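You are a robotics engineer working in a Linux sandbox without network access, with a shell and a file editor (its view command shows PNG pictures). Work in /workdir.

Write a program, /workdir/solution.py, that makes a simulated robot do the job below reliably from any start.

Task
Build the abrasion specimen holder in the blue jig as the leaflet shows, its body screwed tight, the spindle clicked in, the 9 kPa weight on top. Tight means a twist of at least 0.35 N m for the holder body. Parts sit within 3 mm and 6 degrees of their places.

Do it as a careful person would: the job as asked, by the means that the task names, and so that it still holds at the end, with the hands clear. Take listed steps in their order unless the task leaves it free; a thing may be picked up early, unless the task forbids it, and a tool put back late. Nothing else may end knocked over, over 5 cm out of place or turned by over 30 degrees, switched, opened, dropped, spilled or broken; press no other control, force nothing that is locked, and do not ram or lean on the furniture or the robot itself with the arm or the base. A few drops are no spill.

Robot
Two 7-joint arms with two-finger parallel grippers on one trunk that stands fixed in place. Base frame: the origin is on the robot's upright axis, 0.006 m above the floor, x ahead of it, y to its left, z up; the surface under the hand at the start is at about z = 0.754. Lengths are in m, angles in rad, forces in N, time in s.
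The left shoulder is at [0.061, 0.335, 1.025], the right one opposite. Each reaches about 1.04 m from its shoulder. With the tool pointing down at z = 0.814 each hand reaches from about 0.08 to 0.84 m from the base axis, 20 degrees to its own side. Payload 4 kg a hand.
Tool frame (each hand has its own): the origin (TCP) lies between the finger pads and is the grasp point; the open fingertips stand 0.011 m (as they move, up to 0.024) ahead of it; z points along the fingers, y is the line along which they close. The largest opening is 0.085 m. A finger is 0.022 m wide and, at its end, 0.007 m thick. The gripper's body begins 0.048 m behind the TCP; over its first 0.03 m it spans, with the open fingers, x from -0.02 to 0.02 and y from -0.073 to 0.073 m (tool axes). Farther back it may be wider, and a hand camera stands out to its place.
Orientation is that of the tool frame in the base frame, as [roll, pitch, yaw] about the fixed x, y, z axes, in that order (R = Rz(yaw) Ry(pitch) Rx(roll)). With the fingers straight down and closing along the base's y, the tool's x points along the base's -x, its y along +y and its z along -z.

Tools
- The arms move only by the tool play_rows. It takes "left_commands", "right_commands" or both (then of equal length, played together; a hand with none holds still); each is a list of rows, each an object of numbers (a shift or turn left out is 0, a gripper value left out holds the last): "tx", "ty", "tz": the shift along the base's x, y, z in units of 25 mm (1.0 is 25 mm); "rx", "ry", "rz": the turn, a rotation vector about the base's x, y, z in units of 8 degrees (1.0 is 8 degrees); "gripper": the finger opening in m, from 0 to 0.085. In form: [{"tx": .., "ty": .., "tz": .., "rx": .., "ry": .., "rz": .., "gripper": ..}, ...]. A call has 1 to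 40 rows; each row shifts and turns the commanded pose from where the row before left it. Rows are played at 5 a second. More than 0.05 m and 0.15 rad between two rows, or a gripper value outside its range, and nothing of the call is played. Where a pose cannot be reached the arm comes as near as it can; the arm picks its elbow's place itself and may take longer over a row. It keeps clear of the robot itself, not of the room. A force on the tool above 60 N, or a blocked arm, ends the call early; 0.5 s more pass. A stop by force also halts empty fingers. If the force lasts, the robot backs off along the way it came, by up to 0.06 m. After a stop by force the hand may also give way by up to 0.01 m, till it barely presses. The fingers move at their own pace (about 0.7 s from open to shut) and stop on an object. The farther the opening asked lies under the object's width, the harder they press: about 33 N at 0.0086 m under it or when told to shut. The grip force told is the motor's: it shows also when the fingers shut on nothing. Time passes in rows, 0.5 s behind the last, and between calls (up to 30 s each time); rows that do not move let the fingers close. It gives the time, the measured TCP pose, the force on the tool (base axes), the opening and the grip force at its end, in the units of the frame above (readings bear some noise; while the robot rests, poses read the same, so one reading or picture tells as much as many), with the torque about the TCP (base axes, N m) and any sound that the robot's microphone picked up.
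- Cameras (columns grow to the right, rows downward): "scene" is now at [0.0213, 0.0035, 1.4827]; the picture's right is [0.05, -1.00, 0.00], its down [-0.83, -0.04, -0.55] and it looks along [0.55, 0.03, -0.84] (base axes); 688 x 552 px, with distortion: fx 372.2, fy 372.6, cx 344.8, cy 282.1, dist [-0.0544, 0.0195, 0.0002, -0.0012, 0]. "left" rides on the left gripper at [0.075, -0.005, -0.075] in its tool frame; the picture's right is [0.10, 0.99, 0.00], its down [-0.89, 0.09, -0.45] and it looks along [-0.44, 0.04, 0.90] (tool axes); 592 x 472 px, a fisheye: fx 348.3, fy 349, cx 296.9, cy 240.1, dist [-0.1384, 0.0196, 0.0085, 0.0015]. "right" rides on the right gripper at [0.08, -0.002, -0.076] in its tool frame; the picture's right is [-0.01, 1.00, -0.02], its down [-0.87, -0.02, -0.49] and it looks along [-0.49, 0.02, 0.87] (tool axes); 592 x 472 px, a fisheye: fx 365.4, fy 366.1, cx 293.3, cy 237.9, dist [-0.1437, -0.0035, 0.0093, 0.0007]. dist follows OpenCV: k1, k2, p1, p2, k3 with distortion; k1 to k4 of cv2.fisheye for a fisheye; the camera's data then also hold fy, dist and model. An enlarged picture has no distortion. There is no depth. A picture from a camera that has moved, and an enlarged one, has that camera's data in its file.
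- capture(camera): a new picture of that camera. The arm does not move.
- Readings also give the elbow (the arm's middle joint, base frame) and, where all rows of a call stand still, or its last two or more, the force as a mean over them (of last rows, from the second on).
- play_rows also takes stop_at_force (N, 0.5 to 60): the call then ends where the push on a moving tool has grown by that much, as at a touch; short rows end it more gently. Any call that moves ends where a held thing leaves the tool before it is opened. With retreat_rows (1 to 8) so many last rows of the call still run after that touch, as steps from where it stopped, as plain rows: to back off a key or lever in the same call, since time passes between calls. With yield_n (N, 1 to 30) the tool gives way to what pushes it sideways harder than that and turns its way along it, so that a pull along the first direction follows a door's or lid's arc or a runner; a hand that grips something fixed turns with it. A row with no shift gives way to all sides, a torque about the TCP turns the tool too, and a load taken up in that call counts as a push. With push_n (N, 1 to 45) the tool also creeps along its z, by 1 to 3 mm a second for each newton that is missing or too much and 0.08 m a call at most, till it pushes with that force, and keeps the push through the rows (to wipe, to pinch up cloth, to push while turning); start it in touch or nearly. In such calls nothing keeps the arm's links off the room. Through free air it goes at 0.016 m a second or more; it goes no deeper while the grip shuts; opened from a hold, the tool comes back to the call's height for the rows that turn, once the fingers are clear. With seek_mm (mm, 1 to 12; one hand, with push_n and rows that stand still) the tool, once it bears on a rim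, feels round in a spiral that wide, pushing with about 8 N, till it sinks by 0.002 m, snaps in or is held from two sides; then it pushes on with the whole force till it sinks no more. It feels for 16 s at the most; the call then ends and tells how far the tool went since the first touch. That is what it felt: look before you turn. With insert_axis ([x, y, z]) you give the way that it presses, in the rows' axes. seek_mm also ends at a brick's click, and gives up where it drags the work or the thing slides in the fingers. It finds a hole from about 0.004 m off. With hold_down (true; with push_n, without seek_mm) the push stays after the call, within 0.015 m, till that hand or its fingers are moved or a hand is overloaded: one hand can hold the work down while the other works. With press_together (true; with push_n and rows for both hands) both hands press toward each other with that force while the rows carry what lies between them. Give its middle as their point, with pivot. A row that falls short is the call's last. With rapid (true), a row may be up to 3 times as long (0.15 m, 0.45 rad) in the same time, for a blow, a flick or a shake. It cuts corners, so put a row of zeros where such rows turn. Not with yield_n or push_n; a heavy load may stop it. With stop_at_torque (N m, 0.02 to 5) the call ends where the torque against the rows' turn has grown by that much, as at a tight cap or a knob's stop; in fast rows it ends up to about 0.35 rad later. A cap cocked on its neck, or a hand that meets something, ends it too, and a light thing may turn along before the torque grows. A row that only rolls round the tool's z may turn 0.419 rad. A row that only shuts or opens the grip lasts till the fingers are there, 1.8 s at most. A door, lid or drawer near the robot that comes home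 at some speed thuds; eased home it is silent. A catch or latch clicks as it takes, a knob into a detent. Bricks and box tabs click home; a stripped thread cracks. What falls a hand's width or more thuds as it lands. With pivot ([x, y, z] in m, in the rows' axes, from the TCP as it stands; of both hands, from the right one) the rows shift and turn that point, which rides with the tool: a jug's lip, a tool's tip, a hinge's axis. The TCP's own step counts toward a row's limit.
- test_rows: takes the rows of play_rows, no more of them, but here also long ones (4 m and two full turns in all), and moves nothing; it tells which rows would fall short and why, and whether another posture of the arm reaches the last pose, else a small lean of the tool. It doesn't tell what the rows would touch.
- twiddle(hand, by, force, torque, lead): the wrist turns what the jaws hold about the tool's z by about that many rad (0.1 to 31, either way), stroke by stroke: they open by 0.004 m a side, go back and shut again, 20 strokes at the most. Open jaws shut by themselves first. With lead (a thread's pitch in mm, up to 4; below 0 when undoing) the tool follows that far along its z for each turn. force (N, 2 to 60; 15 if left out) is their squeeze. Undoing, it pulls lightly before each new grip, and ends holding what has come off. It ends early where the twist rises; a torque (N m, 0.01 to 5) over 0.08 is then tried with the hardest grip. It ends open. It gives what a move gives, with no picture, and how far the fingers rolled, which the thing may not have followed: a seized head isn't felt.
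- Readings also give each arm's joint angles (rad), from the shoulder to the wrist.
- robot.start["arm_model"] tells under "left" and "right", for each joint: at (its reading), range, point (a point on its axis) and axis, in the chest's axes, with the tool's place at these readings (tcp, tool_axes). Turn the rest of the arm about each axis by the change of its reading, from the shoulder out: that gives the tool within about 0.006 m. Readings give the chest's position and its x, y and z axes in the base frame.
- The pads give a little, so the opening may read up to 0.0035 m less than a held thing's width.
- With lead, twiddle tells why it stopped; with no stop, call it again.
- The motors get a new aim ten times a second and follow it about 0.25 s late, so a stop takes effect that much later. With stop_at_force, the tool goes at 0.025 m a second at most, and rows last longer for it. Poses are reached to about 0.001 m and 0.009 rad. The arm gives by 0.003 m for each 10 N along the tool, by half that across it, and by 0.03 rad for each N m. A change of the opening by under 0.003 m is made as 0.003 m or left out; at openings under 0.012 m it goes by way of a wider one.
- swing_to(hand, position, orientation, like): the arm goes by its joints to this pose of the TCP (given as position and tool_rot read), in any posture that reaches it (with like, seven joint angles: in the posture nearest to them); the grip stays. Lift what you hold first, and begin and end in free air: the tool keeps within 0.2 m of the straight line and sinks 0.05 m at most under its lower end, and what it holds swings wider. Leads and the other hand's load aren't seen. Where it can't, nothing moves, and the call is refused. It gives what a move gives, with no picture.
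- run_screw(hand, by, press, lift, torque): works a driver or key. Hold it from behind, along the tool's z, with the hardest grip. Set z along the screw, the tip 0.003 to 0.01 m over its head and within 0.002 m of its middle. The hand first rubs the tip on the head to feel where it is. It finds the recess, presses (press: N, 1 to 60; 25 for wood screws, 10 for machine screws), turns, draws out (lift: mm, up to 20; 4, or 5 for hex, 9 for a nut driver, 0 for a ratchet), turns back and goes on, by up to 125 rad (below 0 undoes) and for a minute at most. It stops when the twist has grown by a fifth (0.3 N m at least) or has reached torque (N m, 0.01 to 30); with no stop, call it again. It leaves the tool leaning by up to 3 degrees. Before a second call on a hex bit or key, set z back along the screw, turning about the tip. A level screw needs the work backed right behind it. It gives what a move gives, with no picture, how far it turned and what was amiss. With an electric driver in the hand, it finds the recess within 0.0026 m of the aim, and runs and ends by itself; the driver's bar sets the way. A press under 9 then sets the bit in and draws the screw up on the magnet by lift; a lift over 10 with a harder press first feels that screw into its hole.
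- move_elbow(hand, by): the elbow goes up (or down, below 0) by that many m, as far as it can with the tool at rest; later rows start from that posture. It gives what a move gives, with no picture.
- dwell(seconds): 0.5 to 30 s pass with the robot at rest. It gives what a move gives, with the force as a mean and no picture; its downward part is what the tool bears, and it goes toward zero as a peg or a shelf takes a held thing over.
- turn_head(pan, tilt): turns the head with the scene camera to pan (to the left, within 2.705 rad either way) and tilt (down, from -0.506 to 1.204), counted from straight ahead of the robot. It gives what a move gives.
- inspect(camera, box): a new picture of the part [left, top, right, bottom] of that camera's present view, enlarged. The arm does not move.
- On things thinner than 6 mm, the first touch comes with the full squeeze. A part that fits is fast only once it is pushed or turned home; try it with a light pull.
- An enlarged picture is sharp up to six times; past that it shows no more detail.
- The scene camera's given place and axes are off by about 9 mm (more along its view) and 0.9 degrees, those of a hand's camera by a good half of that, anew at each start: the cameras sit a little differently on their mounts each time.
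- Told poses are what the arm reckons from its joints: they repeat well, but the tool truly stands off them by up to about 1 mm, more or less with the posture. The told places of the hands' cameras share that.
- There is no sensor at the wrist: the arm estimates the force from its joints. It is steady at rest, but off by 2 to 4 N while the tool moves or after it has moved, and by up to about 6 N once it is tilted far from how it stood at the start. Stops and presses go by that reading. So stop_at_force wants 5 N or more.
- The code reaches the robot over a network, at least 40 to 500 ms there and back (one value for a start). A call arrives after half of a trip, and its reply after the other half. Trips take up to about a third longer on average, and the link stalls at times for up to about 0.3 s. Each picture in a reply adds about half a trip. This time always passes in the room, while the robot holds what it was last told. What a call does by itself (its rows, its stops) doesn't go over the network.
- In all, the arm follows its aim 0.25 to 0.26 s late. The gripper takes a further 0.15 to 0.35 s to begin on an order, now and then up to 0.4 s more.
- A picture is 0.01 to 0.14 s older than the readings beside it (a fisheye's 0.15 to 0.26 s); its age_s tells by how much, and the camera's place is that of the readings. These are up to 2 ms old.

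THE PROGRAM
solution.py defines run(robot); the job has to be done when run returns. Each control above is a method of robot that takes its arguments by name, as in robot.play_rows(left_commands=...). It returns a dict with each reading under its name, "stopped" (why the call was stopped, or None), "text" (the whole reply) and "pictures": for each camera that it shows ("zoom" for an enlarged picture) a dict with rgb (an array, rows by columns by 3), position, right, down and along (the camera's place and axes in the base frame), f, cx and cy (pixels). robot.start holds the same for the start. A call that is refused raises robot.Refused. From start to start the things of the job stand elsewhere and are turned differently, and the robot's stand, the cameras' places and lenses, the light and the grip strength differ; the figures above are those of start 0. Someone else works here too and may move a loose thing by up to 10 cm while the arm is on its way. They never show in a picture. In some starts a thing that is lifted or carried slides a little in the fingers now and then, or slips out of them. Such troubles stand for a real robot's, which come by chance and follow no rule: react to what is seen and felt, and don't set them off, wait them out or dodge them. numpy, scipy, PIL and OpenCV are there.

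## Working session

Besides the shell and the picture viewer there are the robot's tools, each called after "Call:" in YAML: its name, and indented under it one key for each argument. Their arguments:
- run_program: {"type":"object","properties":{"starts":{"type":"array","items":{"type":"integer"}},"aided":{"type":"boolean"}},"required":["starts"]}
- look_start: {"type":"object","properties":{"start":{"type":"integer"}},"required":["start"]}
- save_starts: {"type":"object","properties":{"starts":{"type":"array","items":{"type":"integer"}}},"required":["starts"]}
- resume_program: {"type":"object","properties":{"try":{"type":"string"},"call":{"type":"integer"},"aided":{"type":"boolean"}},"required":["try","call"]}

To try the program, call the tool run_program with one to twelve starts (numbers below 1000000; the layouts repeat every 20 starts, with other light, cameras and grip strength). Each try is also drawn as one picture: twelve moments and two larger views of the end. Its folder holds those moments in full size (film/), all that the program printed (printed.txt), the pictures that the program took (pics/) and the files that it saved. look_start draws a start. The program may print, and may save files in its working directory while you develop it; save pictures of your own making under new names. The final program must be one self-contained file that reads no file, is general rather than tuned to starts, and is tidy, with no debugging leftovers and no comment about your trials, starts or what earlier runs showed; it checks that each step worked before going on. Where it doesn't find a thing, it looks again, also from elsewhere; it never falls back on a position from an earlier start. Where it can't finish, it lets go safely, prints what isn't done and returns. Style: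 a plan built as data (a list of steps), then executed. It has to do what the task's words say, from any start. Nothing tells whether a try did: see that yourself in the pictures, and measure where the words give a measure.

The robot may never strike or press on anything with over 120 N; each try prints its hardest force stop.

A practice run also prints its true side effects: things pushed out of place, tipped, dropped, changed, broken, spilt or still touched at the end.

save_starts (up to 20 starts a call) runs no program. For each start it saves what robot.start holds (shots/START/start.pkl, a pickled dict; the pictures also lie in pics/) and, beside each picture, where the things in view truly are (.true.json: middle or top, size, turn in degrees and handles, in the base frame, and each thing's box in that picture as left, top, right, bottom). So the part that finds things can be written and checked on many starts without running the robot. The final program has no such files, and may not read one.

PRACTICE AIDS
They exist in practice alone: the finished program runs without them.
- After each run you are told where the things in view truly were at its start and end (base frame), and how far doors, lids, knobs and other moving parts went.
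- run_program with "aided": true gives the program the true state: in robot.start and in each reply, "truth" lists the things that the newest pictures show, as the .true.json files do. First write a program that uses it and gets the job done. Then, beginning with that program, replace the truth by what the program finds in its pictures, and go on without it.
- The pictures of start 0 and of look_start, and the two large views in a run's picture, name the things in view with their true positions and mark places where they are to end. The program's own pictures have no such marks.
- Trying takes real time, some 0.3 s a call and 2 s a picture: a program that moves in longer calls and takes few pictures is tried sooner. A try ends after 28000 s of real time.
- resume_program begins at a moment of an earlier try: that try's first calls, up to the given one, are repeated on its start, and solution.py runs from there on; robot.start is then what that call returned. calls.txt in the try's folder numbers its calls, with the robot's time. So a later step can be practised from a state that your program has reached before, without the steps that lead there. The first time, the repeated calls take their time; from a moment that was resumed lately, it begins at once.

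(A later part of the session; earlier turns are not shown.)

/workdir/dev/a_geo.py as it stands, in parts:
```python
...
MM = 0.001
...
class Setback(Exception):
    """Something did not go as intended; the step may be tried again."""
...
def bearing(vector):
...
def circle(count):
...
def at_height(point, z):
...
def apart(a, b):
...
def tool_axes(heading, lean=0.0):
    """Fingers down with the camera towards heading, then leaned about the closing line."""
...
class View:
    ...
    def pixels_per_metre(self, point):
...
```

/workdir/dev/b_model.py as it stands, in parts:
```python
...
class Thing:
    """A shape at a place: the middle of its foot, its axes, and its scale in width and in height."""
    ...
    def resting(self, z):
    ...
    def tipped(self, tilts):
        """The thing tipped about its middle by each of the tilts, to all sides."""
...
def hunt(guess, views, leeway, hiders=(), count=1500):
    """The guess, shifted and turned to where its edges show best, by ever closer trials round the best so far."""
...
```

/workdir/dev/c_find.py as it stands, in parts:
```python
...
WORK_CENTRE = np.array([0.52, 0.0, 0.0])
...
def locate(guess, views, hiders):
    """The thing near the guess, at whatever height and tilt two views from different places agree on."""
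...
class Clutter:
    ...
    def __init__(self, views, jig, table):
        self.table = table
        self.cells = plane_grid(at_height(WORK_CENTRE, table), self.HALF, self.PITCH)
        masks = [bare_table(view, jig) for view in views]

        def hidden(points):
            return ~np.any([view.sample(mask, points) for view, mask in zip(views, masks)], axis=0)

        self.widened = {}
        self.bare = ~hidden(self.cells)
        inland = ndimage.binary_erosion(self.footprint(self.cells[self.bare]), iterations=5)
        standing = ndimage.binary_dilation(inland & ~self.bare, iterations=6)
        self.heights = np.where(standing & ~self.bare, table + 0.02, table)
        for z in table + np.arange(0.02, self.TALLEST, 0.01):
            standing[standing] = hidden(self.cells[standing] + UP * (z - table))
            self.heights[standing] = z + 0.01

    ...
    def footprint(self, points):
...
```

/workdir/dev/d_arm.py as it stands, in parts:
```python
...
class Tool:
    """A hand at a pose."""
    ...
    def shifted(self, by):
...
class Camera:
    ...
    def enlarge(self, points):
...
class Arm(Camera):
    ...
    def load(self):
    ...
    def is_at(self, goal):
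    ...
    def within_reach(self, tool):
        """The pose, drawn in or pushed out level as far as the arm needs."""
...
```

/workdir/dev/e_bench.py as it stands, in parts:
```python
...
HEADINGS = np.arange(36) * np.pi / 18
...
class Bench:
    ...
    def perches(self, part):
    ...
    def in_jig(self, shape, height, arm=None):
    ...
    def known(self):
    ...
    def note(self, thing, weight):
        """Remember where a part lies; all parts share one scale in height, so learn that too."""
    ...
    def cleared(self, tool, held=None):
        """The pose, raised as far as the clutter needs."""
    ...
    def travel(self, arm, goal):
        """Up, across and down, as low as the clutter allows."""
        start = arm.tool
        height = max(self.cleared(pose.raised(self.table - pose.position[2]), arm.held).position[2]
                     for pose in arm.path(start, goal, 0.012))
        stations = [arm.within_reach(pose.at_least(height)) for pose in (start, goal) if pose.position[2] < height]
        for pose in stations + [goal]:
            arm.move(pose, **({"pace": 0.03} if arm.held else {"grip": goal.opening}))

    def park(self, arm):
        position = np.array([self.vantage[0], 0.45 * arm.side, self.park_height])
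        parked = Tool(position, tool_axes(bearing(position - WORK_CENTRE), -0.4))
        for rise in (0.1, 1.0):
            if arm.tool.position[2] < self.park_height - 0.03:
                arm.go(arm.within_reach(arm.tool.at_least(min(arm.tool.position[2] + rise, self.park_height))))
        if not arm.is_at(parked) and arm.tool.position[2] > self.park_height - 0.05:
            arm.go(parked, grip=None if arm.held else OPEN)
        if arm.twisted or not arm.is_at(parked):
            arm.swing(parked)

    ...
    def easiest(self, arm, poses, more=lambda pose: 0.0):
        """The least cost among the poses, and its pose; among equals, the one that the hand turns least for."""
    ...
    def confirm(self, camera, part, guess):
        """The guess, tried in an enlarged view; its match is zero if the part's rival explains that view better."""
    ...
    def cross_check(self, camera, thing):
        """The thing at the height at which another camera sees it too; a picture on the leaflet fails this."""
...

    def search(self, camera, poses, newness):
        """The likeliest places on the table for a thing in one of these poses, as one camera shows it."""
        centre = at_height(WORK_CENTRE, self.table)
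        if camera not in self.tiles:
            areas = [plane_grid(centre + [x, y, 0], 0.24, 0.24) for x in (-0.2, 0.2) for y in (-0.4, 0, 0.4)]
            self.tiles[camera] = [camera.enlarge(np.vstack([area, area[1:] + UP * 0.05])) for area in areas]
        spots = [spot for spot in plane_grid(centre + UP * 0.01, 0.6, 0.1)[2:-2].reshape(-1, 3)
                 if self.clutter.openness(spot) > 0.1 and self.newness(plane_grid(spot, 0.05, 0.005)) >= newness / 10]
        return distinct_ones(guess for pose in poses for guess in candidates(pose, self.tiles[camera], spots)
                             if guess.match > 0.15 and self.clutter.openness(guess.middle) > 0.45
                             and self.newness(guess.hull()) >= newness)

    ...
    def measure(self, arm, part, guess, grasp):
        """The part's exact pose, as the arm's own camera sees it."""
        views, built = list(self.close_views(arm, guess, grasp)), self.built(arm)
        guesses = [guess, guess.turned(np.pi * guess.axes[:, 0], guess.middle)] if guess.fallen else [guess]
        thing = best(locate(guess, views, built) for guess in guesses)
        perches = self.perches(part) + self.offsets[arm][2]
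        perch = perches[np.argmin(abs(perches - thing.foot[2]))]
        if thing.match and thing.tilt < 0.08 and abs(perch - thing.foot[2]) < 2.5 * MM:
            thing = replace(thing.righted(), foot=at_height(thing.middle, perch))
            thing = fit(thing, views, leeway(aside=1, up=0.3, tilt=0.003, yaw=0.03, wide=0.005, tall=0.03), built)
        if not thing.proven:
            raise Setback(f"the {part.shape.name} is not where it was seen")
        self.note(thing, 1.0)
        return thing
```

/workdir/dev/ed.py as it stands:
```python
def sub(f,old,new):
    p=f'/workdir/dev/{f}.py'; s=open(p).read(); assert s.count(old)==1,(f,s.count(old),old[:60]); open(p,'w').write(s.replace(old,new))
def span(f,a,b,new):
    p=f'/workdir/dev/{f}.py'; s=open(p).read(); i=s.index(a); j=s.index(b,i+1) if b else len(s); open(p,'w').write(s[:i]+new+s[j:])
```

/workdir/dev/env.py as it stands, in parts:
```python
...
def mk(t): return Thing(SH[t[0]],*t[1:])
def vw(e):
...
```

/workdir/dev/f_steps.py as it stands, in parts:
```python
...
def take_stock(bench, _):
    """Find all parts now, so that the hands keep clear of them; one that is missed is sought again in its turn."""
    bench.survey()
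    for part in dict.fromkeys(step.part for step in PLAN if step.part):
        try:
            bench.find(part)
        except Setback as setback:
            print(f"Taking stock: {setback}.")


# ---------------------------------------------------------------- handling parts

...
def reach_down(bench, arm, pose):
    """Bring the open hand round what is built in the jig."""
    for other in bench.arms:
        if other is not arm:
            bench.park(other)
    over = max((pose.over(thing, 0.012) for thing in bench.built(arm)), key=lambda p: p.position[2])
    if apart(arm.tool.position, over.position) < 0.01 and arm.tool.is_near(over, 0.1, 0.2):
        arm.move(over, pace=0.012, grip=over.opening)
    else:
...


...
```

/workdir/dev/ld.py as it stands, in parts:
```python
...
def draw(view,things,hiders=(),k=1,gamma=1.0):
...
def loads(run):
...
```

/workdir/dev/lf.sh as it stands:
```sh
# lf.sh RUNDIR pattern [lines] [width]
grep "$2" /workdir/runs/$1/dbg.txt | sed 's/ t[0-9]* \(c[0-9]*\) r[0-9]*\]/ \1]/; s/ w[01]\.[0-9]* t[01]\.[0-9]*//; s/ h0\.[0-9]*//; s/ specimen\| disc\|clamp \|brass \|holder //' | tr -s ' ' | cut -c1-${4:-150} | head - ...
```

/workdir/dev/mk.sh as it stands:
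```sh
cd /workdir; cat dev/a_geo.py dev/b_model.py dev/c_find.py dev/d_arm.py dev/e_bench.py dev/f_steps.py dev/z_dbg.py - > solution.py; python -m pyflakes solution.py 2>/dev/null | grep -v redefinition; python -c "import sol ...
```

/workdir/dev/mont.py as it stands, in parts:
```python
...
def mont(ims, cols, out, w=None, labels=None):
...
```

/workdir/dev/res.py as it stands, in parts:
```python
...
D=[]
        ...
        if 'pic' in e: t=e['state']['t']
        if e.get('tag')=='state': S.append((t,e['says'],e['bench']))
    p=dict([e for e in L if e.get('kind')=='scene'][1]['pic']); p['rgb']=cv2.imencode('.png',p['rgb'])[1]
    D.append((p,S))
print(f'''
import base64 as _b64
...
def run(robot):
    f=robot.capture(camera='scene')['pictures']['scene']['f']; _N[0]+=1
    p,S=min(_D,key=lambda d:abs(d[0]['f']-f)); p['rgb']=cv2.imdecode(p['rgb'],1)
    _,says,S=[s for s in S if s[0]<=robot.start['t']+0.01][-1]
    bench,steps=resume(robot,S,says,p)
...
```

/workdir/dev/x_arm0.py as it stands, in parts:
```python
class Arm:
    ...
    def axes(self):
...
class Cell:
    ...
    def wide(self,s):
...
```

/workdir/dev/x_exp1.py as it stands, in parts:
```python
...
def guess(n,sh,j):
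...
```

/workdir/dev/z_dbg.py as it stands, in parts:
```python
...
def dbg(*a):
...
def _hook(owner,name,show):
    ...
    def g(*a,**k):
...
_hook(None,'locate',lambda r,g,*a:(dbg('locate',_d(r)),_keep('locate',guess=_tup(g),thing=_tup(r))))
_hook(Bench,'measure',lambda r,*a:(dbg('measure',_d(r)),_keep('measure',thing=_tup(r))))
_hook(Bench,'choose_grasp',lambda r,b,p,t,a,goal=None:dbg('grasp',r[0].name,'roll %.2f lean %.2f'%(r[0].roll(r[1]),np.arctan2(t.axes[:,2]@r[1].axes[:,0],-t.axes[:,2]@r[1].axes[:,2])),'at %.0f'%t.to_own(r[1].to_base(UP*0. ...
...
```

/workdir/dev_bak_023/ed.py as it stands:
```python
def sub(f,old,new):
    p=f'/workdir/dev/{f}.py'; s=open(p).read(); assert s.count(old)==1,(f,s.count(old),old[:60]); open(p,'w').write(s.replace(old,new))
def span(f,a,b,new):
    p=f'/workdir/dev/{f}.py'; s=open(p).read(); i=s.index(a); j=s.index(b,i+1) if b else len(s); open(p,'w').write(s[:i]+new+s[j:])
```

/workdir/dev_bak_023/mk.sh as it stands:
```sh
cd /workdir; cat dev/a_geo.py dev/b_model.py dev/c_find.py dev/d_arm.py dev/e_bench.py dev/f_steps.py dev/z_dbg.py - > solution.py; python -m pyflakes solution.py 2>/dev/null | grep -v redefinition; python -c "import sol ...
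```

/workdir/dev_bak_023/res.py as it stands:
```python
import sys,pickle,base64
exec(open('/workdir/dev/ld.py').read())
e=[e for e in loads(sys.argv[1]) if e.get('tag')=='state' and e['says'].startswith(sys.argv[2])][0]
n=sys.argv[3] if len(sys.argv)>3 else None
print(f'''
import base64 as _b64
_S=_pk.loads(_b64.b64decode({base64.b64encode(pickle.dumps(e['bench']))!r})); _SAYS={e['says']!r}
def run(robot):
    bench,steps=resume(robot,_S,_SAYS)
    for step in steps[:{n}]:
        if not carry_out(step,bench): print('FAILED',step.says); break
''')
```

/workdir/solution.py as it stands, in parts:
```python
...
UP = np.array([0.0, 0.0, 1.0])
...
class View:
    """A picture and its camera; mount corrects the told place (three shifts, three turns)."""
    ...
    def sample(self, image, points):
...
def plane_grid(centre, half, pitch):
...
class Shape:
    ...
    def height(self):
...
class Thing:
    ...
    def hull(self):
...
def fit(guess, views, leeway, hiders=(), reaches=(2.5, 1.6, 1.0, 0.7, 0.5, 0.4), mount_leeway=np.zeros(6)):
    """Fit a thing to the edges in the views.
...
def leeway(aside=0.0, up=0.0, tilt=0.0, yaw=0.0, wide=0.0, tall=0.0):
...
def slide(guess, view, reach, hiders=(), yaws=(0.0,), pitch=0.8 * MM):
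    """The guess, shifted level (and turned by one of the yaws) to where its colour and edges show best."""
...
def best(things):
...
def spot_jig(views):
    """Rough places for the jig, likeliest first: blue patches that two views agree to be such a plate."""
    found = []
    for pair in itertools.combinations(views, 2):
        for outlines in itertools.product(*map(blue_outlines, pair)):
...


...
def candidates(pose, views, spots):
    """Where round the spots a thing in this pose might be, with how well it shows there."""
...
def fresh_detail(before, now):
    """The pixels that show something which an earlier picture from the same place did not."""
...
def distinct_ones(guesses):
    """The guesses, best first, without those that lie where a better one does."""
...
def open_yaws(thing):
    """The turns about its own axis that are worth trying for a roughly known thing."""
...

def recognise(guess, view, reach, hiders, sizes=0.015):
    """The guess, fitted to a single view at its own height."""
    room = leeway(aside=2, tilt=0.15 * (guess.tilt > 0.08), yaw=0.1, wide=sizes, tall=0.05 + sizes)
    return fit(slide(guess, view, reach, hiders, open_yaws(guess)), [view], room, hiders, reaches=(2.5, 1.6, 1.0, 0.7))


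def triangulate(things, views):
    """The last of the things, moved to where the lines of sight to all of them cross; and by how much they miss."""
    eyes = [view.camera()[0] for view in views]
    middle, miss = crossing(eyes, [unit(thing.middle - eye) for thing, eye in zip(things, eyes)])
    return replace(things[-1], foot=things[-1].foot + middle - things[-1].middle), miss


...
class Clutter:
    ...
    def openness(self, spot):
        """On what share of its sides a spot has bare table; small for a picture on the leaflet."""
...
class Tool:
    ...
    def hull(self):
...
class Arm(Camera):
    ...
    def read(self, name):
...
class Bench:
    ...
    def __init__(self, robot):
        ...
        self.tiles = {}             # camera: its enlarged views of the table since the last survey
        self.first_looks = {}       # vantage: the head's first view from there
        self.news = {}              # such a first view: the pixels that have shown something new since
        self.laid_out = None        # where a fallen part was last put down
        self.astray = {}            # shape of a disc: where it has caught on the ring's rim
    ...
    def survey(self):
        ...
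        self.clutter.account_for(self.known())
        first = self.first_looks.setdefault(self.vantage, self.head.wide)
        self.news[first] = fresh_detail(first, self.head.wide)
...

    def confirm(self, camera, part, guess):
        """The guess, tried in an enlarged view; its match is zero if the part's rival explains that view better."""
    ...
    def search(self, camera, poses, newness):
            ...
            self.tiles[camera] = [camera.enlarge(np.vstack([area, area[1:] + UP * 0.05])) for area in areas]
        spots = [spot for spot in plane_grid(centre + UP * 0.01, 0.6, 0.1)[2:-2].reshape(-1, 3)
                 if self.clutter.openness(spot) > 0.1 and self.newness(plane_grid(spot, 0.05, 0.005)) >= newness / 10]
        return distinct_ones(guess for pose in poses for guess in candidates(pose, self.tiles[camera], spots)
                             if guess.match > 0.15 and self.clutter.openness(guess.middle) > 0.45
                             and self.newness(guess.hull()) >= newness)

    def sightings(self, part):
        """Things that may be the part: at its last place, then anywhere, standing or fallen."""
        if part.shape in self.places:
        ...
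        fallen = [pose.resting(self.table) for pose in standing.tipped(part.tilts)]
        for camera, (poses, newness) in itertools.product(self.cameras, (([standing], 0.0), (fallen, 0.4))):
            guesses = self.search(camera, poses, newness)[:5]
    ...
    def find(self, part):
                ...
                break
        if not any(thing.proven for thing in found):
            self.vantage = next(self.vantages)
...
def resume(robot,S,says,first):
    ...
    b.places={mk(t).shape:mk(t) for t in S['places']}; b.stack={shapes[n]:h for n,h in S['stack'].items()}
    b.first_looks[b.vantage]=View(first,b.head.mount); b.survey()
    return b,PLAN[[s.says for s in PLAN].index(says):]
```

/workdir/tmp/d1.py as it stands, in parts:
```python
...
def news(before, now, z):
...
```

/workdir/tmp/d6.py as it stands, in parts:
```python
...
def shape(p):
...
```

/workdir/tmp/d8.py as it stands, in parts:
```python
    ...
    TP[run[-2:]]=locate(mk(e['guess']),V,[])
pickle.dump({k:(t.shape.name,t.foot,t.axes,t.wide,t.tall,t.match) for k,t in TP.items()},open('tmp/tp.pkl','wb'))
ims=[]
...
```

View /workdir/tmp/a.png

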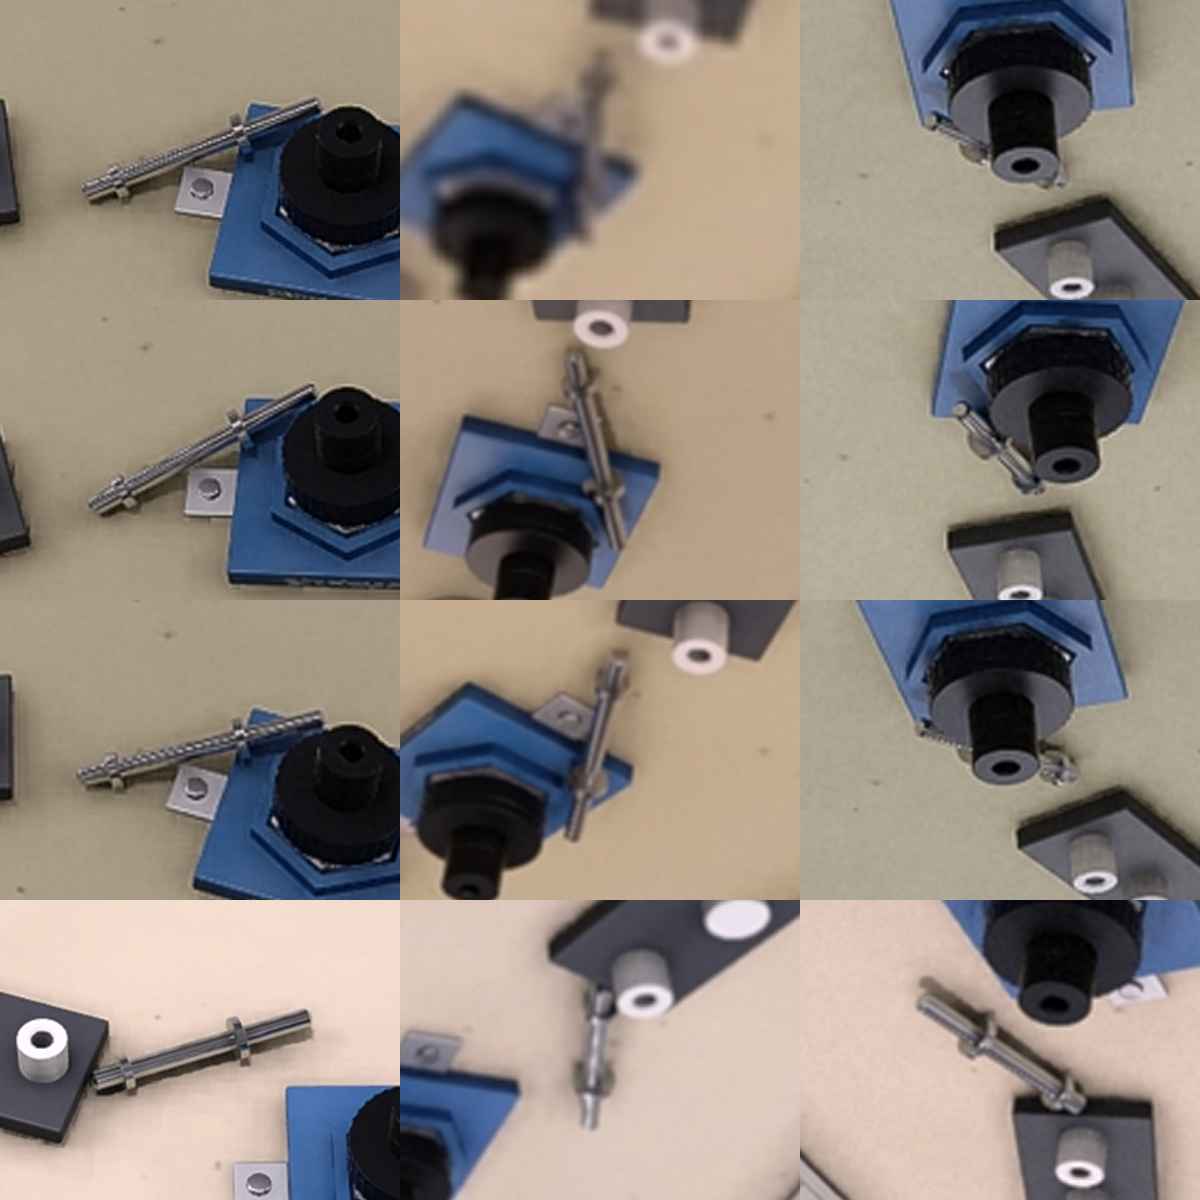

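```bash
cd /workdir && cat > tmp/e1.py <<'E'
exec(open('/workdir/dev/ed.py').read())
span('e_bench','        self.first_looks = {} ','        self.laid_out','''        self.last_looks = {}        # shape: the vantage and the head's view from when it was last seen clearly
        self.news = {}              # shape: a later view from there, and its pixels that show something new
''')
span('e_bench','        first = self.first_looks','    def confirm','''
    def newness(self, shape, points):
        """The share of the points at which something may have turned up since the shape was last seen."""
        if shape not in self.news:
            return 1.0
        view, fresh = self.news[shape]
        return view.sample(fresh, points).mean()

''')
span('e_bench','        spots = [spot for spot in plane_grid','    def sightings','''        spots = [spot for spot in plane_grid(centre + UP * 0.01, 0.6, 0.1)[2:-2].reshape(-1, 3)
                 if self.clutter.openness(spot) > 0.1
                 and self.newness(poses[0].shape, plane_grid(spot, 0.05, 0.005)) >= newness / 15]
        return distinct_ones(guess for pose in poses for guess in candidates(pose, self.tiles[camera], spots)
                             if guess.match > 0.15 and self.clutter.openness(guess.middle) > 0.45
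                             and self.newness(guess.shape, guess.hull()) >= newness)

''')
sub('e_bench','(fallen, 0.4)','(fallen, 0.7)')
span('e_bench','        found = []\n        for thing in self.sightings','        if not any(','''        vantage, before = self.last_looks.get(part.shape, (None, None))
        if vantage == self.vantage:
            self.news[part.shape] = self.head.wide, fresh_detail(before, self.head.wide)
        found = []
        for thing in self.sightings(part):
            found.append(thing)
            if thing.match > part.shape.proof + 0.1:
                self.last_looks[part.shape] = self.vantage, self.head.wide
                break
''')
span('c_find','def recognise(','def triangulate','''def recognise(guess, view, reach, hiders, sizes=0.015):
    """The guess, fitted to a single view at its own height."""
    tilted = guess.tilt > 0.08
    starts = [slide(guess, view, reach, hiders, open_yaws(guess))]
    starts += [hunt(starts[0], [view], size * leeway(aside=3, tilt=0.06, yaw=0.06), hiders) for size in (1, 3) if tilted]
    room = leeway(aside=2, tilt=0.15 * tilted, yaw=0.1, wide=sizes, tall=0.05 + sizes)
    return best(fit(start, [view], room, hiders, reaches=(2.5, 1.6, 1.0, 0.7)) for start in starts)


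''')
sub('z_dbg','    b.first_looks[b.vantage]=View(first,b.head.mount); b.survey()\n','    b.last_looks={s:(b.vantage,View(first,b.head.mount)) for s in b.places}; b.survey()\n')
sub('res','''        if e.get('tag')=='state': S.append((t,e['says'],e['bench']))
    p=dict([e for e in L if e.get('kind')=='scene'][1]['pic']); p['rgb']=cv2.imencode('.png',p['rgb'])[1]
    D.append((p,S))''','''        if e.get('tag')=='state':
            P=[x for x in L if x.get('kind')=='scene']; p=dict(([x for x in P if x['n']>e['n']]+P[-1:])[0]['pic']); p['rgb']=cv2.imencode('.jpg',p['rgb'],[1,95])[1]
            S.append((t,e['says'],e['bench'],p))
    D.append((p,S))''')
sub('res',"""; p['rgb']=cv2.imdecode(p['rgb'],1)
    _,says,S=[s for s in S if s[0]<=robot.start['t']+0.01][-1]""","""
    _,says,S,p=[s for s in S if s[0]<=robot.start['t']+0.01][-1]; p['rgb']=cv2.imdecode(p['rgb'],1)""")
E
python tmp/e1.py
(python dev/res.py 1 023_start20 023_start21 023_start22; echo "TRIES=3") | sh dev/mk.sh; ls -la solution.py
```

```text
-rw-r--r-- 1 agent agent 4851715 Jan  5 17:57 solution.py
```

Call:
resume_program:
  try: "023_start22"
  call: 369
  aided: true

```text
start 22: the program ran to its end; ended at 693 s after 92 calls; force stops 0; side effects: none; picture: runs/025_start22/film.png
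truly, at the start (base frame, m): clamp ring middle [0.257, 0.02, 0.835], turned 139.0 degrees; cloth specimen middle [0.447, 0.183, 0.852], turned -79.0 degrees; foam disc middle [0.434, 0.245, 0.853], turned -79.0 degrees; brass insert middle [0.297, -0.084, 0.839], turned -25.0 degrees; thin loading weight middle [0.407, -0.152, 0.837], turned -60.0 degrees; holder body middle [0.344, 0.289, 0.846], turned -141.0 degrees; holder spindle middle [0.437, 0.114, 0.892], turned 10.0 degrees; disc stand middle [0.444, 0.194, 0.842], turned -79.0 degrees; thick loading weight middle [0.301, -0.278, 0.842], turned -60.0 degrees; lab beaker middle [0.47, -0.375, 0.876], turned 148.0 degrees; leaflet middle [0.721, -0.028, 0.967], turned -98.0 degrees; label middle [0.499, 0.532, 0.905], turned -100.0 degrees; label feeder middle [0.544, 0.524, 0.865], turned -100.0 degrees
truly, at the end (base frame, m): brass insert middle [0.438, -0.026, 0.858], turned -40.0 degrees; thin loading weight middle [0.407, -0.152, 0.837], turned -60.0 degrees; holder body middle [0.438, -0.026, 0.868], turned -101.0 degrees; holder spindle middle [0.462, 0.035, 0.842], turned 6.0 degrees; disc stand middle [0.444, 0.194, 0.842], turned -79.0 degrees; leaflet middle [0.721, -0.028, 0.967], turned -98.0 degrees; lab beaker middle [0.47, -0.375, 0.876], turned 148.0 degrees; thick loading weight middle [0.301, -0.278, 0.842], turned -60.0 degrees
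While trying to stand the spindle in the body: the spindle is not where it was seen.
While trying to stand the spindle in the body: the spindle is not where it was seen.
While trying to stand the spindle in the body: the spindle is not where it was seen.
FAILED stand the spindle in the body
```

```bash
cd /workdir && sh dev/lf.sh 025_start22 "tilt [1-9][0-9][0-9.]\|cross\|locate\|grasp\|SETBACK\|call\|lowered\|check\|inhand" 50 135
```

```text
[26 c73] confirm scene g0.34 spindle m0.37 at [ 84.4 488.7 882.8] tilt 136.2 err [-380.7 490.7 2. ] ttilt 77
[27 c74] confirm scene g0.33 spindle m0.37 at [ 73.6 547.1 825.5] tilt 68.1 err [-359.4 473.3 3. ] ttilt 77
[28 c74] confirm scene g0.31 spindle m0.41 at [487.7 0.6 818.6] tilt 59.1 err [-14.3 -11.3 4.2] ttilt 77
[29 c75] confirm scene g0.29 spindle m0.61 at [481.5 19.9 808. ] tilt 45.9 err [-13.3 4.4 3. ] ttilt 77
[30 c75] confirm scene g0.29 spindle m0.33 at [411.6 110.6 833.8] tilt 74.1 err [ 0.1 84.2 6.3] ttilt 77
[31 c78] cross spindle m0.61 at [449.8 18.3 845.7] tilt 45.9 err [-45.1 2.8 40.7] ttilt 77 [0.43, 0.47, 0.35, 0.34, 0.44]
[31 c78] grasp right roll -1.70 lean -0.30 at 80 awk 0.80 
[37 c82] locate spindle m0.23 at [459.6 17.9 867.2] tilt 53.3 err [-32.1 14.6 57.6] ttilt 77
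[37 c82] SETBACK the spindle is not where it was seen ['set_in', 'fetch', 'measure']
[48 c82] check False spindle m0.24 at [438.9 -26.2 876.3] tilt 0.4 err [-23.2 -60.9 88. ] ttilt 77 off [0.73 0.86 0.67]
[55 c83] confirm scene g0.61 spindle m0.66 at [458.6 16.4 848.5] tilt 49.2 err [-38.6 2.1 41.7] ttilt 77
[55 c84] grasp right roll -1.71 lean -0.30 at 80 awk 1.00 
[60 c88] locate spindle m0.28 at [450.3 35.1 808.7] tilt 5.4 err [-16.8 -0.4 21.1] ttilt 77
[60 c88] SETBACK the spindle is not where it was seen ['set_in', 'fetch', 'measure']
[70 c88] check False spindle m0.25 at [439.2 -26.6 876.4] tilt 0.4 err [-23. -61.4 88. ] ttilt 77 off [0.97 0.4 0.68]
[77 c89] confirm scene g0.66 spindle m0.68 at [457.8 17.6 848.5] tilt 49.1 err [-38.4 2.8 41. ] ttilt 77
[77 c90] grasp right roll -1.72 lean -0.30 at 80 awk 0.98 
[82 c93] locate spindle m0.27 at [452.3 10.7 816.2] tilt 26.4 err [-25.7 -6.3 22.8] ttilt 77
[82 c93] SETBACK the spindle is not where it was seen ['set_in', 'fetch', 'measure']
[92 c94] check False spindle m0.26 at [439.3 -26.3 876.5] tilt 0.3 err [-22.9 -61. 88.1] ttilt 77 off [1.08 0.76 0.83]
```

```bash
cd /workdir && cat > tmp/e1.py <<'E'
exec(open('/workdir/dev/ed.py').read())
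span('c_find','def recognise(','def triangulate','''def recognise(guess, view, reach, hiders, sizes=0.015):
    """The guess, fitted to a single view at its own height."""
    room = leeway(aside=2, tilt=0.1 * (guess.tilt > 0.08), yaw=0.1, wide=sizes, tall=0.05 + sizes)
    return fit(slide(guess, view, reach, hiders, open_yaws(guess)), [view], room, hiders, reaches=(2.5, 1.6, 1.0, 0.7))


''')
sub('c_find','''        inland = ndimage.binary_erosion(self.footprint(self.cells[self.bare]), iterations=5)
        standing = ndimage.binary_dilation(inland & ~self.bare, iterations=6)''','''        self.top = self.footprint(self.cells[self.bare])
        standing = ndimage.binary_dilation(ndimage.binary_erosion(self.top, iterations=5) & ~self.bare, iterations=6)''')
span('e_bench','        self.last_looks = {} ','        self.laid_out','''        self.last_looks = {}        # shape: the vantage and the head's view from when it was last seen
        self.hopes = {}             # shape that is lost: for each cell of the clutter map, how likely it lies there
''')
span('e_bench','    def newness(','    def confirm','')
sub('e_bench','''        """Up, across and down, as low as the clutter allows."""
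''','''        """Up, across and down, as low as the clutter allows, with the other arm out of the way."""
        self.park(next(other for other in self.arms if other is not arm))
''')
sub('f_steps','''    for other in bench.arms:
        if other is not arm:
            bench.park(other)
''','')
span('e_bench','    def search(','        guesses = [guess, guess.turned','''    def search(self, camera, pose):
        """The likeliest places on the table for a thing in this pose, as one camera shows it."""
        centre = at_height(WORK_CENTRE, self.table)
        if camera not in self.tiles:
            areas = [plane_grid(centre + [x, y, 0], 0.24, 0.24) for x in (-0.2, 0.2) for y in (-0.4, 0, 0.4)]
            self.tiles[camera] = [camera.enlarge(np.vstack([area, area[1:] + UP * 0.05])) for area in areas]
        spots = plane_grid(centre, 0.6, 0.1)[2:-2].reshape(-1, 3)
        spots = [spot for spot in spots if self.clutter.openness(spot) > 0.1]
        return distinct_ones(guess for guess in candidates(pose, self.tiles[camera], spots)
                             if guess.match > 0.15 and self.clutter.openness(guess.middle) > 0.45)

    def likely_spot(self, shape):
        """Where to look for a lost thing next: near its last place, above all where something new has turned up."""
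        cells = self.clutter.cells
        if shape not in self.hopes:
            vantage, before = self.last_looks.get(shape, (None, None))
            fresh = 0.05 * ~self.clutter.bare
            if vantage == self.vantage:
                fresh += self.head.wide.sample(fresh_detail(before, self.head.wide), cells + UP * 0.01)
            far = np.linalg.norm(cells - self.places.get(shape, self.jig).foot, axis=-1)
            self.hopes[shape] = ndimage.gaussian_filter(fresh * self.clutter.top, 4) * np.exp(-far / 0.15)
        spot = cells.reshape(-1, 3)[np.argmax(self.hopes[shape])]
        self.hopes[shape][np.linalg.norm(cells - spot, axis=-1) < 0.06] = 0
        return spot

    def close_views(self, arm, over, points):
        """Views of the points from beside a pose and from that pose, where the hand stays."""
        over = arm.within_reach(over)
        sides = [arm.within_reach(self.cleared(over.shifted(side * over.axes[:, 1] + UP * 0.02)))
                 for side in (-0.08, 0.08)]
        views = []
        for pose in (min(sides, key=lambda p: p.position[2] - 2 * apart(p.position, over.position)), over):
            self.travel(arm, pose)
            views.append(arm.enlarge(points))
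        return views

    def look_closely(self, poses, spot):
        """The best match for a thing in one of the poses that a hand's camera finds round a spot."""
        arm = min(self.offsets, key=lambda a: abs(apart(a.shoulder, spot) - 0.45))
        _, over = self.easiest(arm, [arm.within_reach(Tool(spot + UP * 0.15, tool_axes(h))) for h in HEADINGS])
        views, built = self.close_views(arm, self.cleared(over), spot + 0.11 * circle(12)), self.built(arm)
        guesses = distinct_ones(guess for pose in poses for guess in candidates(pose, views[1:], [spot]))
        return best(locate(guess, views, built) for guess in guesses[:5])

    def sightings(self, part):
        """Things that may be the part: at its last place, then standing anywhere, then fallen."""
        if part.shape in self.places:
            yield self.confirm(self.head, part, self.places[part.shape])
        standing = self.in_jig(part.shape, 0).resting(self.perches(part)[0])
        for camera in self.cameras:
            guesses = self.search(camera, standing)[:5]
            strong = sum(guess.match > 0.75 * guesses[0].match for guess in guesses[:3])
            for group in (guesses[:strong], guesses[strong:]):
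                for thing in sorted((self.confirm(camera, part, guess) for guess in group), key=lambda t: -t.match):
                    if thing.proven:
                        yield self.cross_check(camera, thing)
        fallen = [pose.resting(self.table + 5 * MM) for pose in [standing] + standing.tipped(part.tilts)]
        for _ in range(3):
            thing = self.look_closely(fallen, self.likely_spot(part.shape))
            if all(apart(thing.middle, other.middle) > 0.01 for other in self.known() if other.shape is not part.shape):
                yield thing

    def find(self, part):
        """The first clear sighting of the part, or else the best one."""
        found = []
        for thing in self.sightings(part):
            found.append(thing)
            if thing.match > part.shape.proof + 0.08:
                break
        if not any(thing.proven for thing in found):
            self.vantage = next(self.vantages)
            raise Setback(f"the {part.shape.name} is nowhere to be seen")
        self.last_looks[part.shape] = self.vantage, self.head.wide
        self.hopes.pop(part.shape, None)
        self.note(best(found), 0.05)
        return replace(best(found), wide=self.jig.wide, tall=self.jig.tall)

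    def measure(self, arm, part, guess, grasp):
        """The part's exact pose, as the arm's own camera sees it."""
        over = grasp.over(guess, 0.03)
        if guess.fallen:
            headings = bearing(guess.axes[:, 2]) + HEADINGS[[0, 3, 15, 18, 21, 33]]
            _, over = self.easiest(arm, [Tool(guess.middle, tool_axes(h)).over(guess, 0.05) for h in headings])
        views, built = self.close_views(arm, over, guess.hull()[:, None] + 0.03 * circle(8)), self.built(arm)
''')
sub('f_steps','''            print(f"Taking stock: {setback}.")
''','''            print(f"Taking stock: {setback}.")
        if not all(arm.is_at(bench.parked(arm)) for arm in bench.arms):
            bench.survey()
''')
sub('e_bench','''    def park(self, arm):
        position = np.array([self.vantage[0], 0.45 * arm.side, self.park_height])
        parked = Tool(position, tool_axes(bearing(position - WORK_CENTRE), -0.4))
''','''    def parked(self, arm):
        position = np.array([self.vantage[0], 0.45 * arm.side, self.park_height])
        return Tool(position, tool_axes(bearing(position - WORK_CENTRE), -0.4))

    def park(self, arm):
        parked = self.parked(arm)
''')
sub('e_bench','''        self.park(next(other for other in self.arms if other is not arm))
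''','''        for other in self.arms:
            if other is not arm and not other.is_at(self.parked(other)):
                self.park(other)
''')
sub('z_dbg',"_hook(Bench,'measure'","_hook(Bench,'likely_spot',lambda r,*a:dbg('NOTE spot',r*1000))\n_hook(Bench,'measure'")
E
python tmp/e1.py
(python dev/res.py 1 023_start20 023_start21 023_start22; echo "TRIES=3") | sh dev/mk.sh
```

```text
(no output)
```

Call:
resume_program:
  try: "023_start22"
  call: 369
  aided: true

```text
start 22: the program ran to its end; ended at 770 s after 131 calls; force stops 0; side effects: the hand isn't clear of wh spindle; picture: runs/026_start22/film.png
truly, at the start (base frame, m): clamp ring middle [0.257, 0.02, 0.835], turned 139.0 degrees; cloth specimen middle [0.447, 0.183, 0.852], turned -79.0 degrees; foam disc middle [0.434, 0.245, 0.853], turned -79.0 degrees; brass insert middle [0.297, -0.084, 0.839], turned -25.0 degrees; thin loading weight middle [0.407, -0.152, 0.837], turned -60.0 degrees; holder body middle [0.344, 0.289, 0.846], turned -141.0 degrees; holder spindle middle [0.437, 0.114, 0.892], turned 10.0 degrees; disc stand middle [0.444, 0.194, 0.842], turned -79.0 degrees; thick loading weight middle [0.301, -0.278, 0.842], turned -60.0 degrees; lab beaker middle [0.47, -0.375, 0.876], turned 148.0 degrees; leaflet middle [0.721, -0.028, 0.967], turned -98.0 degrees; label middle [0.499, 0.532, 0.905], turned -100.0 degrees; label feeder middle [0.544, 0.524, 0.865], turned -100.0 degrees
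truly, at the end (base frame, m): thin loading weight middle [0.407, -0.152, 0.837], turned -60.0 degrees; holder body middle [0.438, -0.026, 0.868], turned -101.0 degrees; holder spindle middle [0.438, -0.027, 0.93], turned 162.0 degrees; disc stand middle [0.444, 0.194, 0.842], turned -79.0 degrees; leaflet middle [0.721, -0.028, 0.967], turned -98.0 degrees; thick loading weight middle [0.301, -0.278, 0.842], turned -60.0 degrees; lab beaker middle [0.47, -0.375, 0.876], turned 148.0 degrees
```

```bash
cd /workdir && sh dev/lf.sh 026_start22 "NOTE\|cross\|locate\|grasp\|SETBACK\|call\|lowered\|check\|inhand" 50 135
```

```text
[47 c15] NOTE spot [448. 108. 825.53]
[51 c25] locate spindle m0.21 at [445.4 182.3 836.2] tilt 80.0 err [-14.9 95.4 3.3] ttilt 77
[51 c28] locate spindle m0.20 at [412.8 138.7 865.9] tilt 95.2 err [ 3.7 113.7 18.9] ttilt 77
[51 c31] locate spindle m0.19 at [488.2 108. 854.2] tilt 95.2 err [ -3.8 117.3 7.3] ttilt 77
[51 c35] locate spindle m0.24 at [503.2 128.2 843.3] tilt 83.1 err [-11.3 85.1 7.7] ttilt 77
[51 c38] locate spindle m0.22 at [448.4 28.5 828.4] tilt 95.4 err [-23.5 46. -18.6] ttilt 77
[51 c38] NOTE spot [454. 48. 825.53]
[55 c47] locate spindle m0.20 at [476.1 23.1 836.4] tilt 73.9 err [-36.5 -3.9 9.1] ttilt 77
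[55 c50] locate spindle m0.25 at [385.6 31.6 832.8] tilt 95.0 err [-25. -15.8 -13.8] ttilt 77
[55 c53] locate spindle m0.47 at [445.2 83.2 828. ] tilt 76.8 err [-1.1 -2.1 -1.6] ttilt 77
[55 c57] locate spindle m0.22 at [460.2 41.3 837.4] tilt 93.4 err [-9.6 59.2 -7.7] ttilt 77
[55 c60] locate spindle m0.27 at [421.1 -59.8 824.5] tilt 117.8 err [-39.5 -47.9 -42.3] ttilt 77
[55 c60] NOTE spot [466. -12. 825.53]
[63 c69] locate spindle m0.53 at [446.5 83.5 829.3] tilt 77.3 err [ 0.2 -1.3 -0.9] ttilt 77
[63 c72] locate spindle m0.30 at [420.3 -9.4 857.3] tilt 104.2 err [ 8.4 -51.6 2.5] ttilt 77
[63 c76] locate spindle m0.29 at [420.4 -71.7 843.9] tilt 89.5 err [-15.1 -60.6 2.3] ttilt 77
[63 c79] locate spindle m0.53 at [446.2 84. 828.7] tilt 77.2 err [ 0. -1. -1.4] ttilt 77
[63 c82] locate spindle m0.23 at [543.8 11.6 832.8] tilt 74.2 err [ 31.4 -35.8 5.4] ttilt 77
[63 c83] grasp left roll -0.69 lean 1.50 at 49 NOTE stopover [0.58 0.24 0.83] [-0.5 0.87 0.03] awk 0.31 
[71 c86] locate spindle m0.59 at [446.3 84.3 829.8] tilt 77.0 err [-0.3 -1.1 -0. ] ttilt 77
[71 c89] locate spindle m0.40 at [470.5 3.5 852.3] tilt 105.7 err [-6.3 18.2 -4.3] ttilt 77
[71 c90] grasp left roll -0.70 lean 1.50 at 49 NOTE stopover [0.58 0.24 0.83] [-0.5 0.87 0.03] awk 0.31 
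[86 c91] inhand False spindle m0.69 at [446.3 84.6 850.4] tilt 77.0 err [-0.6 0.2 0.6] ttilt 77 held [-52.4 0.22 23.29] near 0.69 wide 
[90 c91] call {'stop_at_force': 7} ['stopped in row 17 (left hand): force']
[96 c91] check False spindle m0.24 at [439.1 -26.1 876.6] tilt 0.2 err [-153.1 -269.2 96.3] ttilt 89 off [0.84 0.56 0.83]
[103 c93] grasp left roll -1.29 lean -0.75 at 31 awk 2.23 
[108 c97] locate spindle m0.66 at [616.5 195.6 833.3] tilt 88.7 err [-0.7 0.2 0.5] ttilt 89
[108 c100] locate spindle m0.43 at [566.7 289.8 835.5] tilt 91.3 err [-0.2 -0.6 0.4] ttilt 89
[108 c101] grasp left roll -1.30 lean -0.75 at 31 awk 2.27 
[120 c102] inhand False spindle m0.60 at [616. 195.8 853.7] tilt 88.7 err [ 0.3 -0.4 0.9] ttilt 89 held [18.14 0.32 45.51] near 0.60 wi
[123 c103] inhand False spindle m0.64 at [438.1 -26. 908.9] tilt 0.5 err [ 0.9 0.6 -0.3] ttilt 1 held [18.06 0.16 45.57] near 0.64 wide
[128 c103] lowered [ 0.8 0.37 -0.09] [-2.4, 0.1, 3.9]
[131 c103] check True spindle m0.70 at [437.6 -26.9 876.8] tilt 0.3 err [-0.2 0.1 0.5] ttilt 0 off [-0.23 -0.09 1.04]
```

```bash
cd /workdir && cat > tmp/d9.py <<'E'
exec(open('/workdir/dev/env.py').read())
L=loads('026_start22'); ims=[]
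for n in (51,55,63):
    P=[p for p in L if 'pic' in p and p['n']<=n][-2:]
    G=[mk(e['guess']) for e in L if e.get('tag')=='locate' and e['n']==n]
    print([round(g.match,2) for g in G],[vw(p).pixels_per_metre(G[0].middle)*MM for p in P])
    ims+=[draw(vw(P[0]),[]),draw(vw(P[1]),G)]
mont(ims[::2]+ims[1::2],3,'/workdir/tmp/a.png',530)
E
python tmp/d9.py
```

```text
[0.32, 0.32, 0.31, 0.31, 0.29] [np.float64(2.2708203695789235), np.float64(2.4184076547851676)]
[0.36, 0.34, 0.33, 0.33, 0.3] [np.float64(2.09945056654969), np.float64(2.1342876347500197)]
[0.37, 0.33, 0.32, 0.32, 0.31] [np.float64(2.406050620113903), np.float64(2.492313956741598)]
```

View /workdir/tmp/a.png

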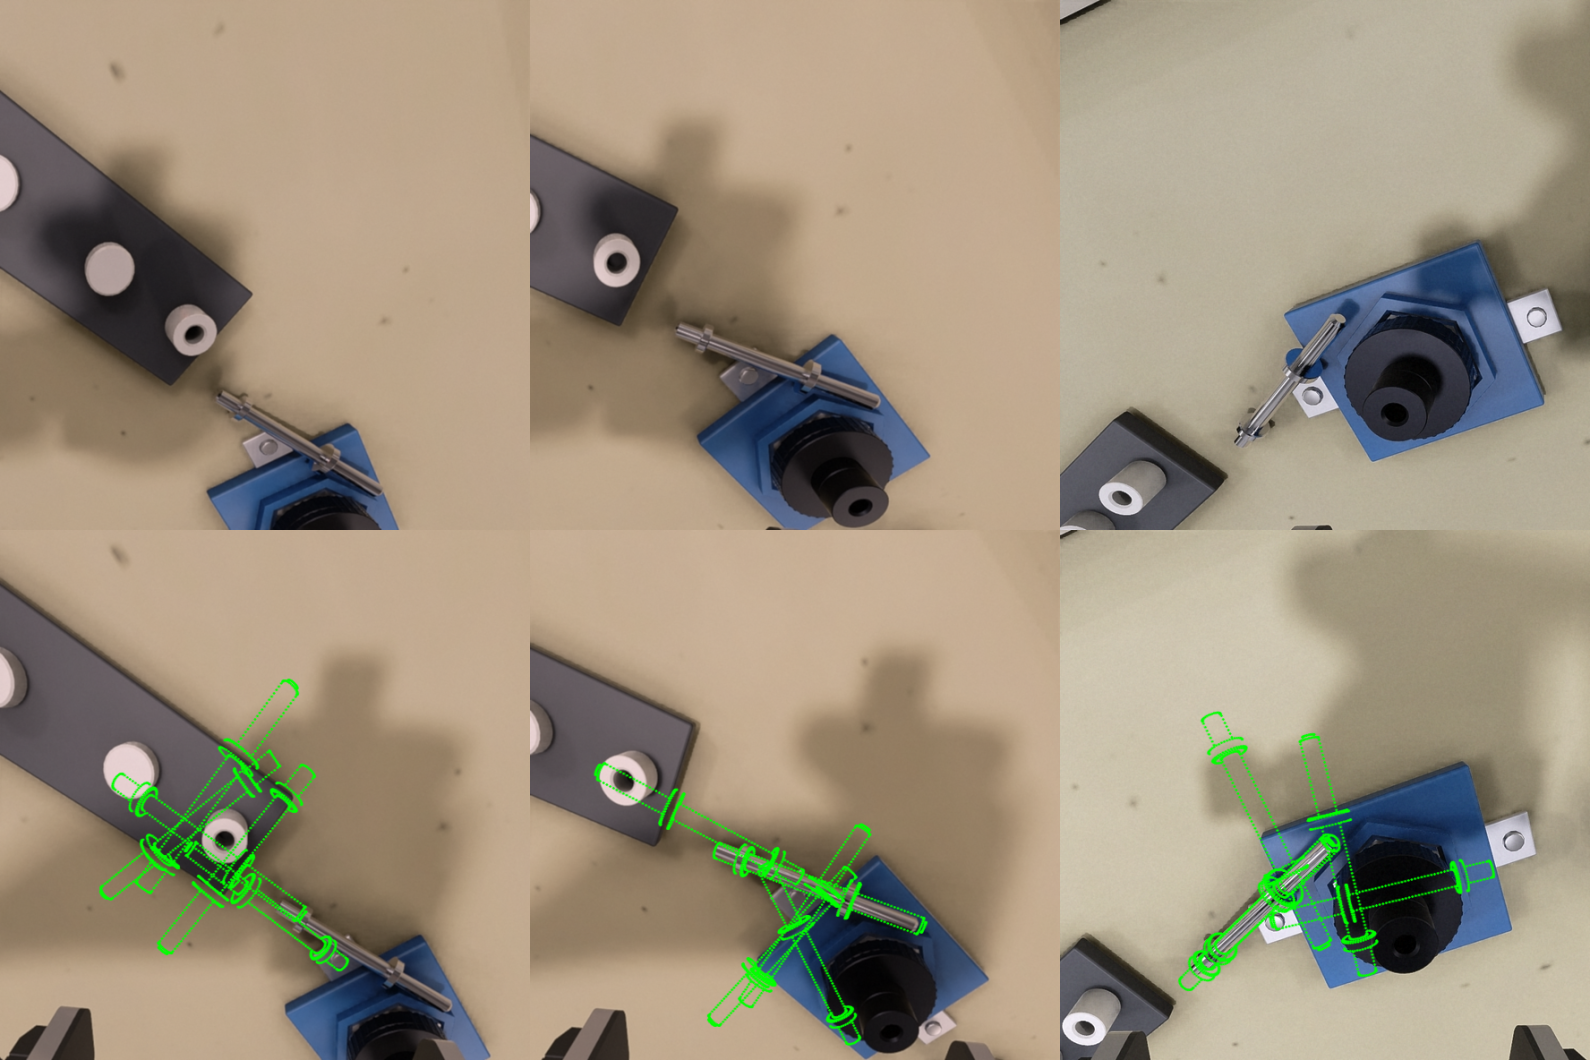

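```bash
cd /workdir && cat > tmp/d10.py <<'E'
exec(open('/workdir/dev/env.py').read())
np.set_printoptions(precision=2,suppress=True)
_se=Thing.seen_edges; CELL=0
def se(self,view,hiders=()):
    own,px,ac=_se(self,view,hiders)
    if not CELL or not len(own): return own,px,ac
    k=np.sort(np.unique(np.rint(px/(CELL*MM*view.pixels_per_metre(self.middle))),axis=0,return_index=True)[1])
    return own[k],px[k],ac[k]
Thing.seen_edges=se
L=loads('026_start22'); t=mk(pickle.load(open('tmp/tp.pkl','rb'))['22']); table=0.8255
st=replace(t,axes=np.eye(3),tall=1.062,wide=0.995)
poses=[p.resting(table+0.005) for p in st.tipped((1.25,1.54,1.85))]
CELL=float(sys.argv[1])
for n,spot in ((51,(.448,.07)),(55,(.454,.048)),(63,(.466,-.012))):
    V=[vw(p) for p in L if 'pic' in p and p['n']<=n][-2:]
    G=distinct_ones(g for p in poses for g in candidates(p,V[1:],[at_height(spot,table)]))[:5]
    print(CELL,n,[(round(g.match,2),int(apart(g.top,t.top)*1000),round(locate(g,V,[]).match,2)) for g in G])
for n in (71,108):
    V=[vw(p) for p in L if 'pic' in p and p['n']<=n][-2:]
    print(CELL,n,[round(locate(mk(e['guess']),V,[]).match,2) for e in L if e.get('tag')=='locate' and e['n']==n])
E
python tmp/d10.py 1.5 > tmp/o1.txt & python tmp/d10.py 2.5 > tmp/o2.txt; wait; cat tmp/o1.txt tmp/o2.txt
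```

```text
1.5 51 [(0.49, 38, 0.29), (0.41, 5, 0.51), (0.4, 122, 0.21), (0.36, 143, 0.18), (0.35, 126, 0.38)]
1.5 55 [(0.55, 5, 0.53), (0.38, 121, 0.36), (0.38, 68, 0.33), (0.38, 165, 0.22), (0.36, 41, 0.26)]
1.5 63 [(0.42, 8, 0.55), (0.39, 20, 0.29), (0.31, 69, 0.41), (0.31, 80, 0.29), (0.27, 64, 0.31)]
1.5 71 [0.62, 0.46]
1.5 108 [0.68, 0.49]
2.5 51 [(0.51, 38, 0.3), (0.43, 7, 0.53), (0.41, 127, 0.42), (0.37, 122, 0.25), (0.36, 141, 0.22)]
2.5 55 [(0.55, 5, 0.53), (0.42, 68, 0.35), (0.41, 164, 0.26), (0.39, 36, 0.34), (0.37, 85, 0.21)]
2.5 63 [(0.48, 7, 0.56), (0.38, 67, 0.42), (0.37, 20, 0.3), (0.36, 54, 0.32), (0.32, 18, 0.34)]
2.5 71 [0.61, 0.51]
2.5 108 [0.7, 0.5]
```

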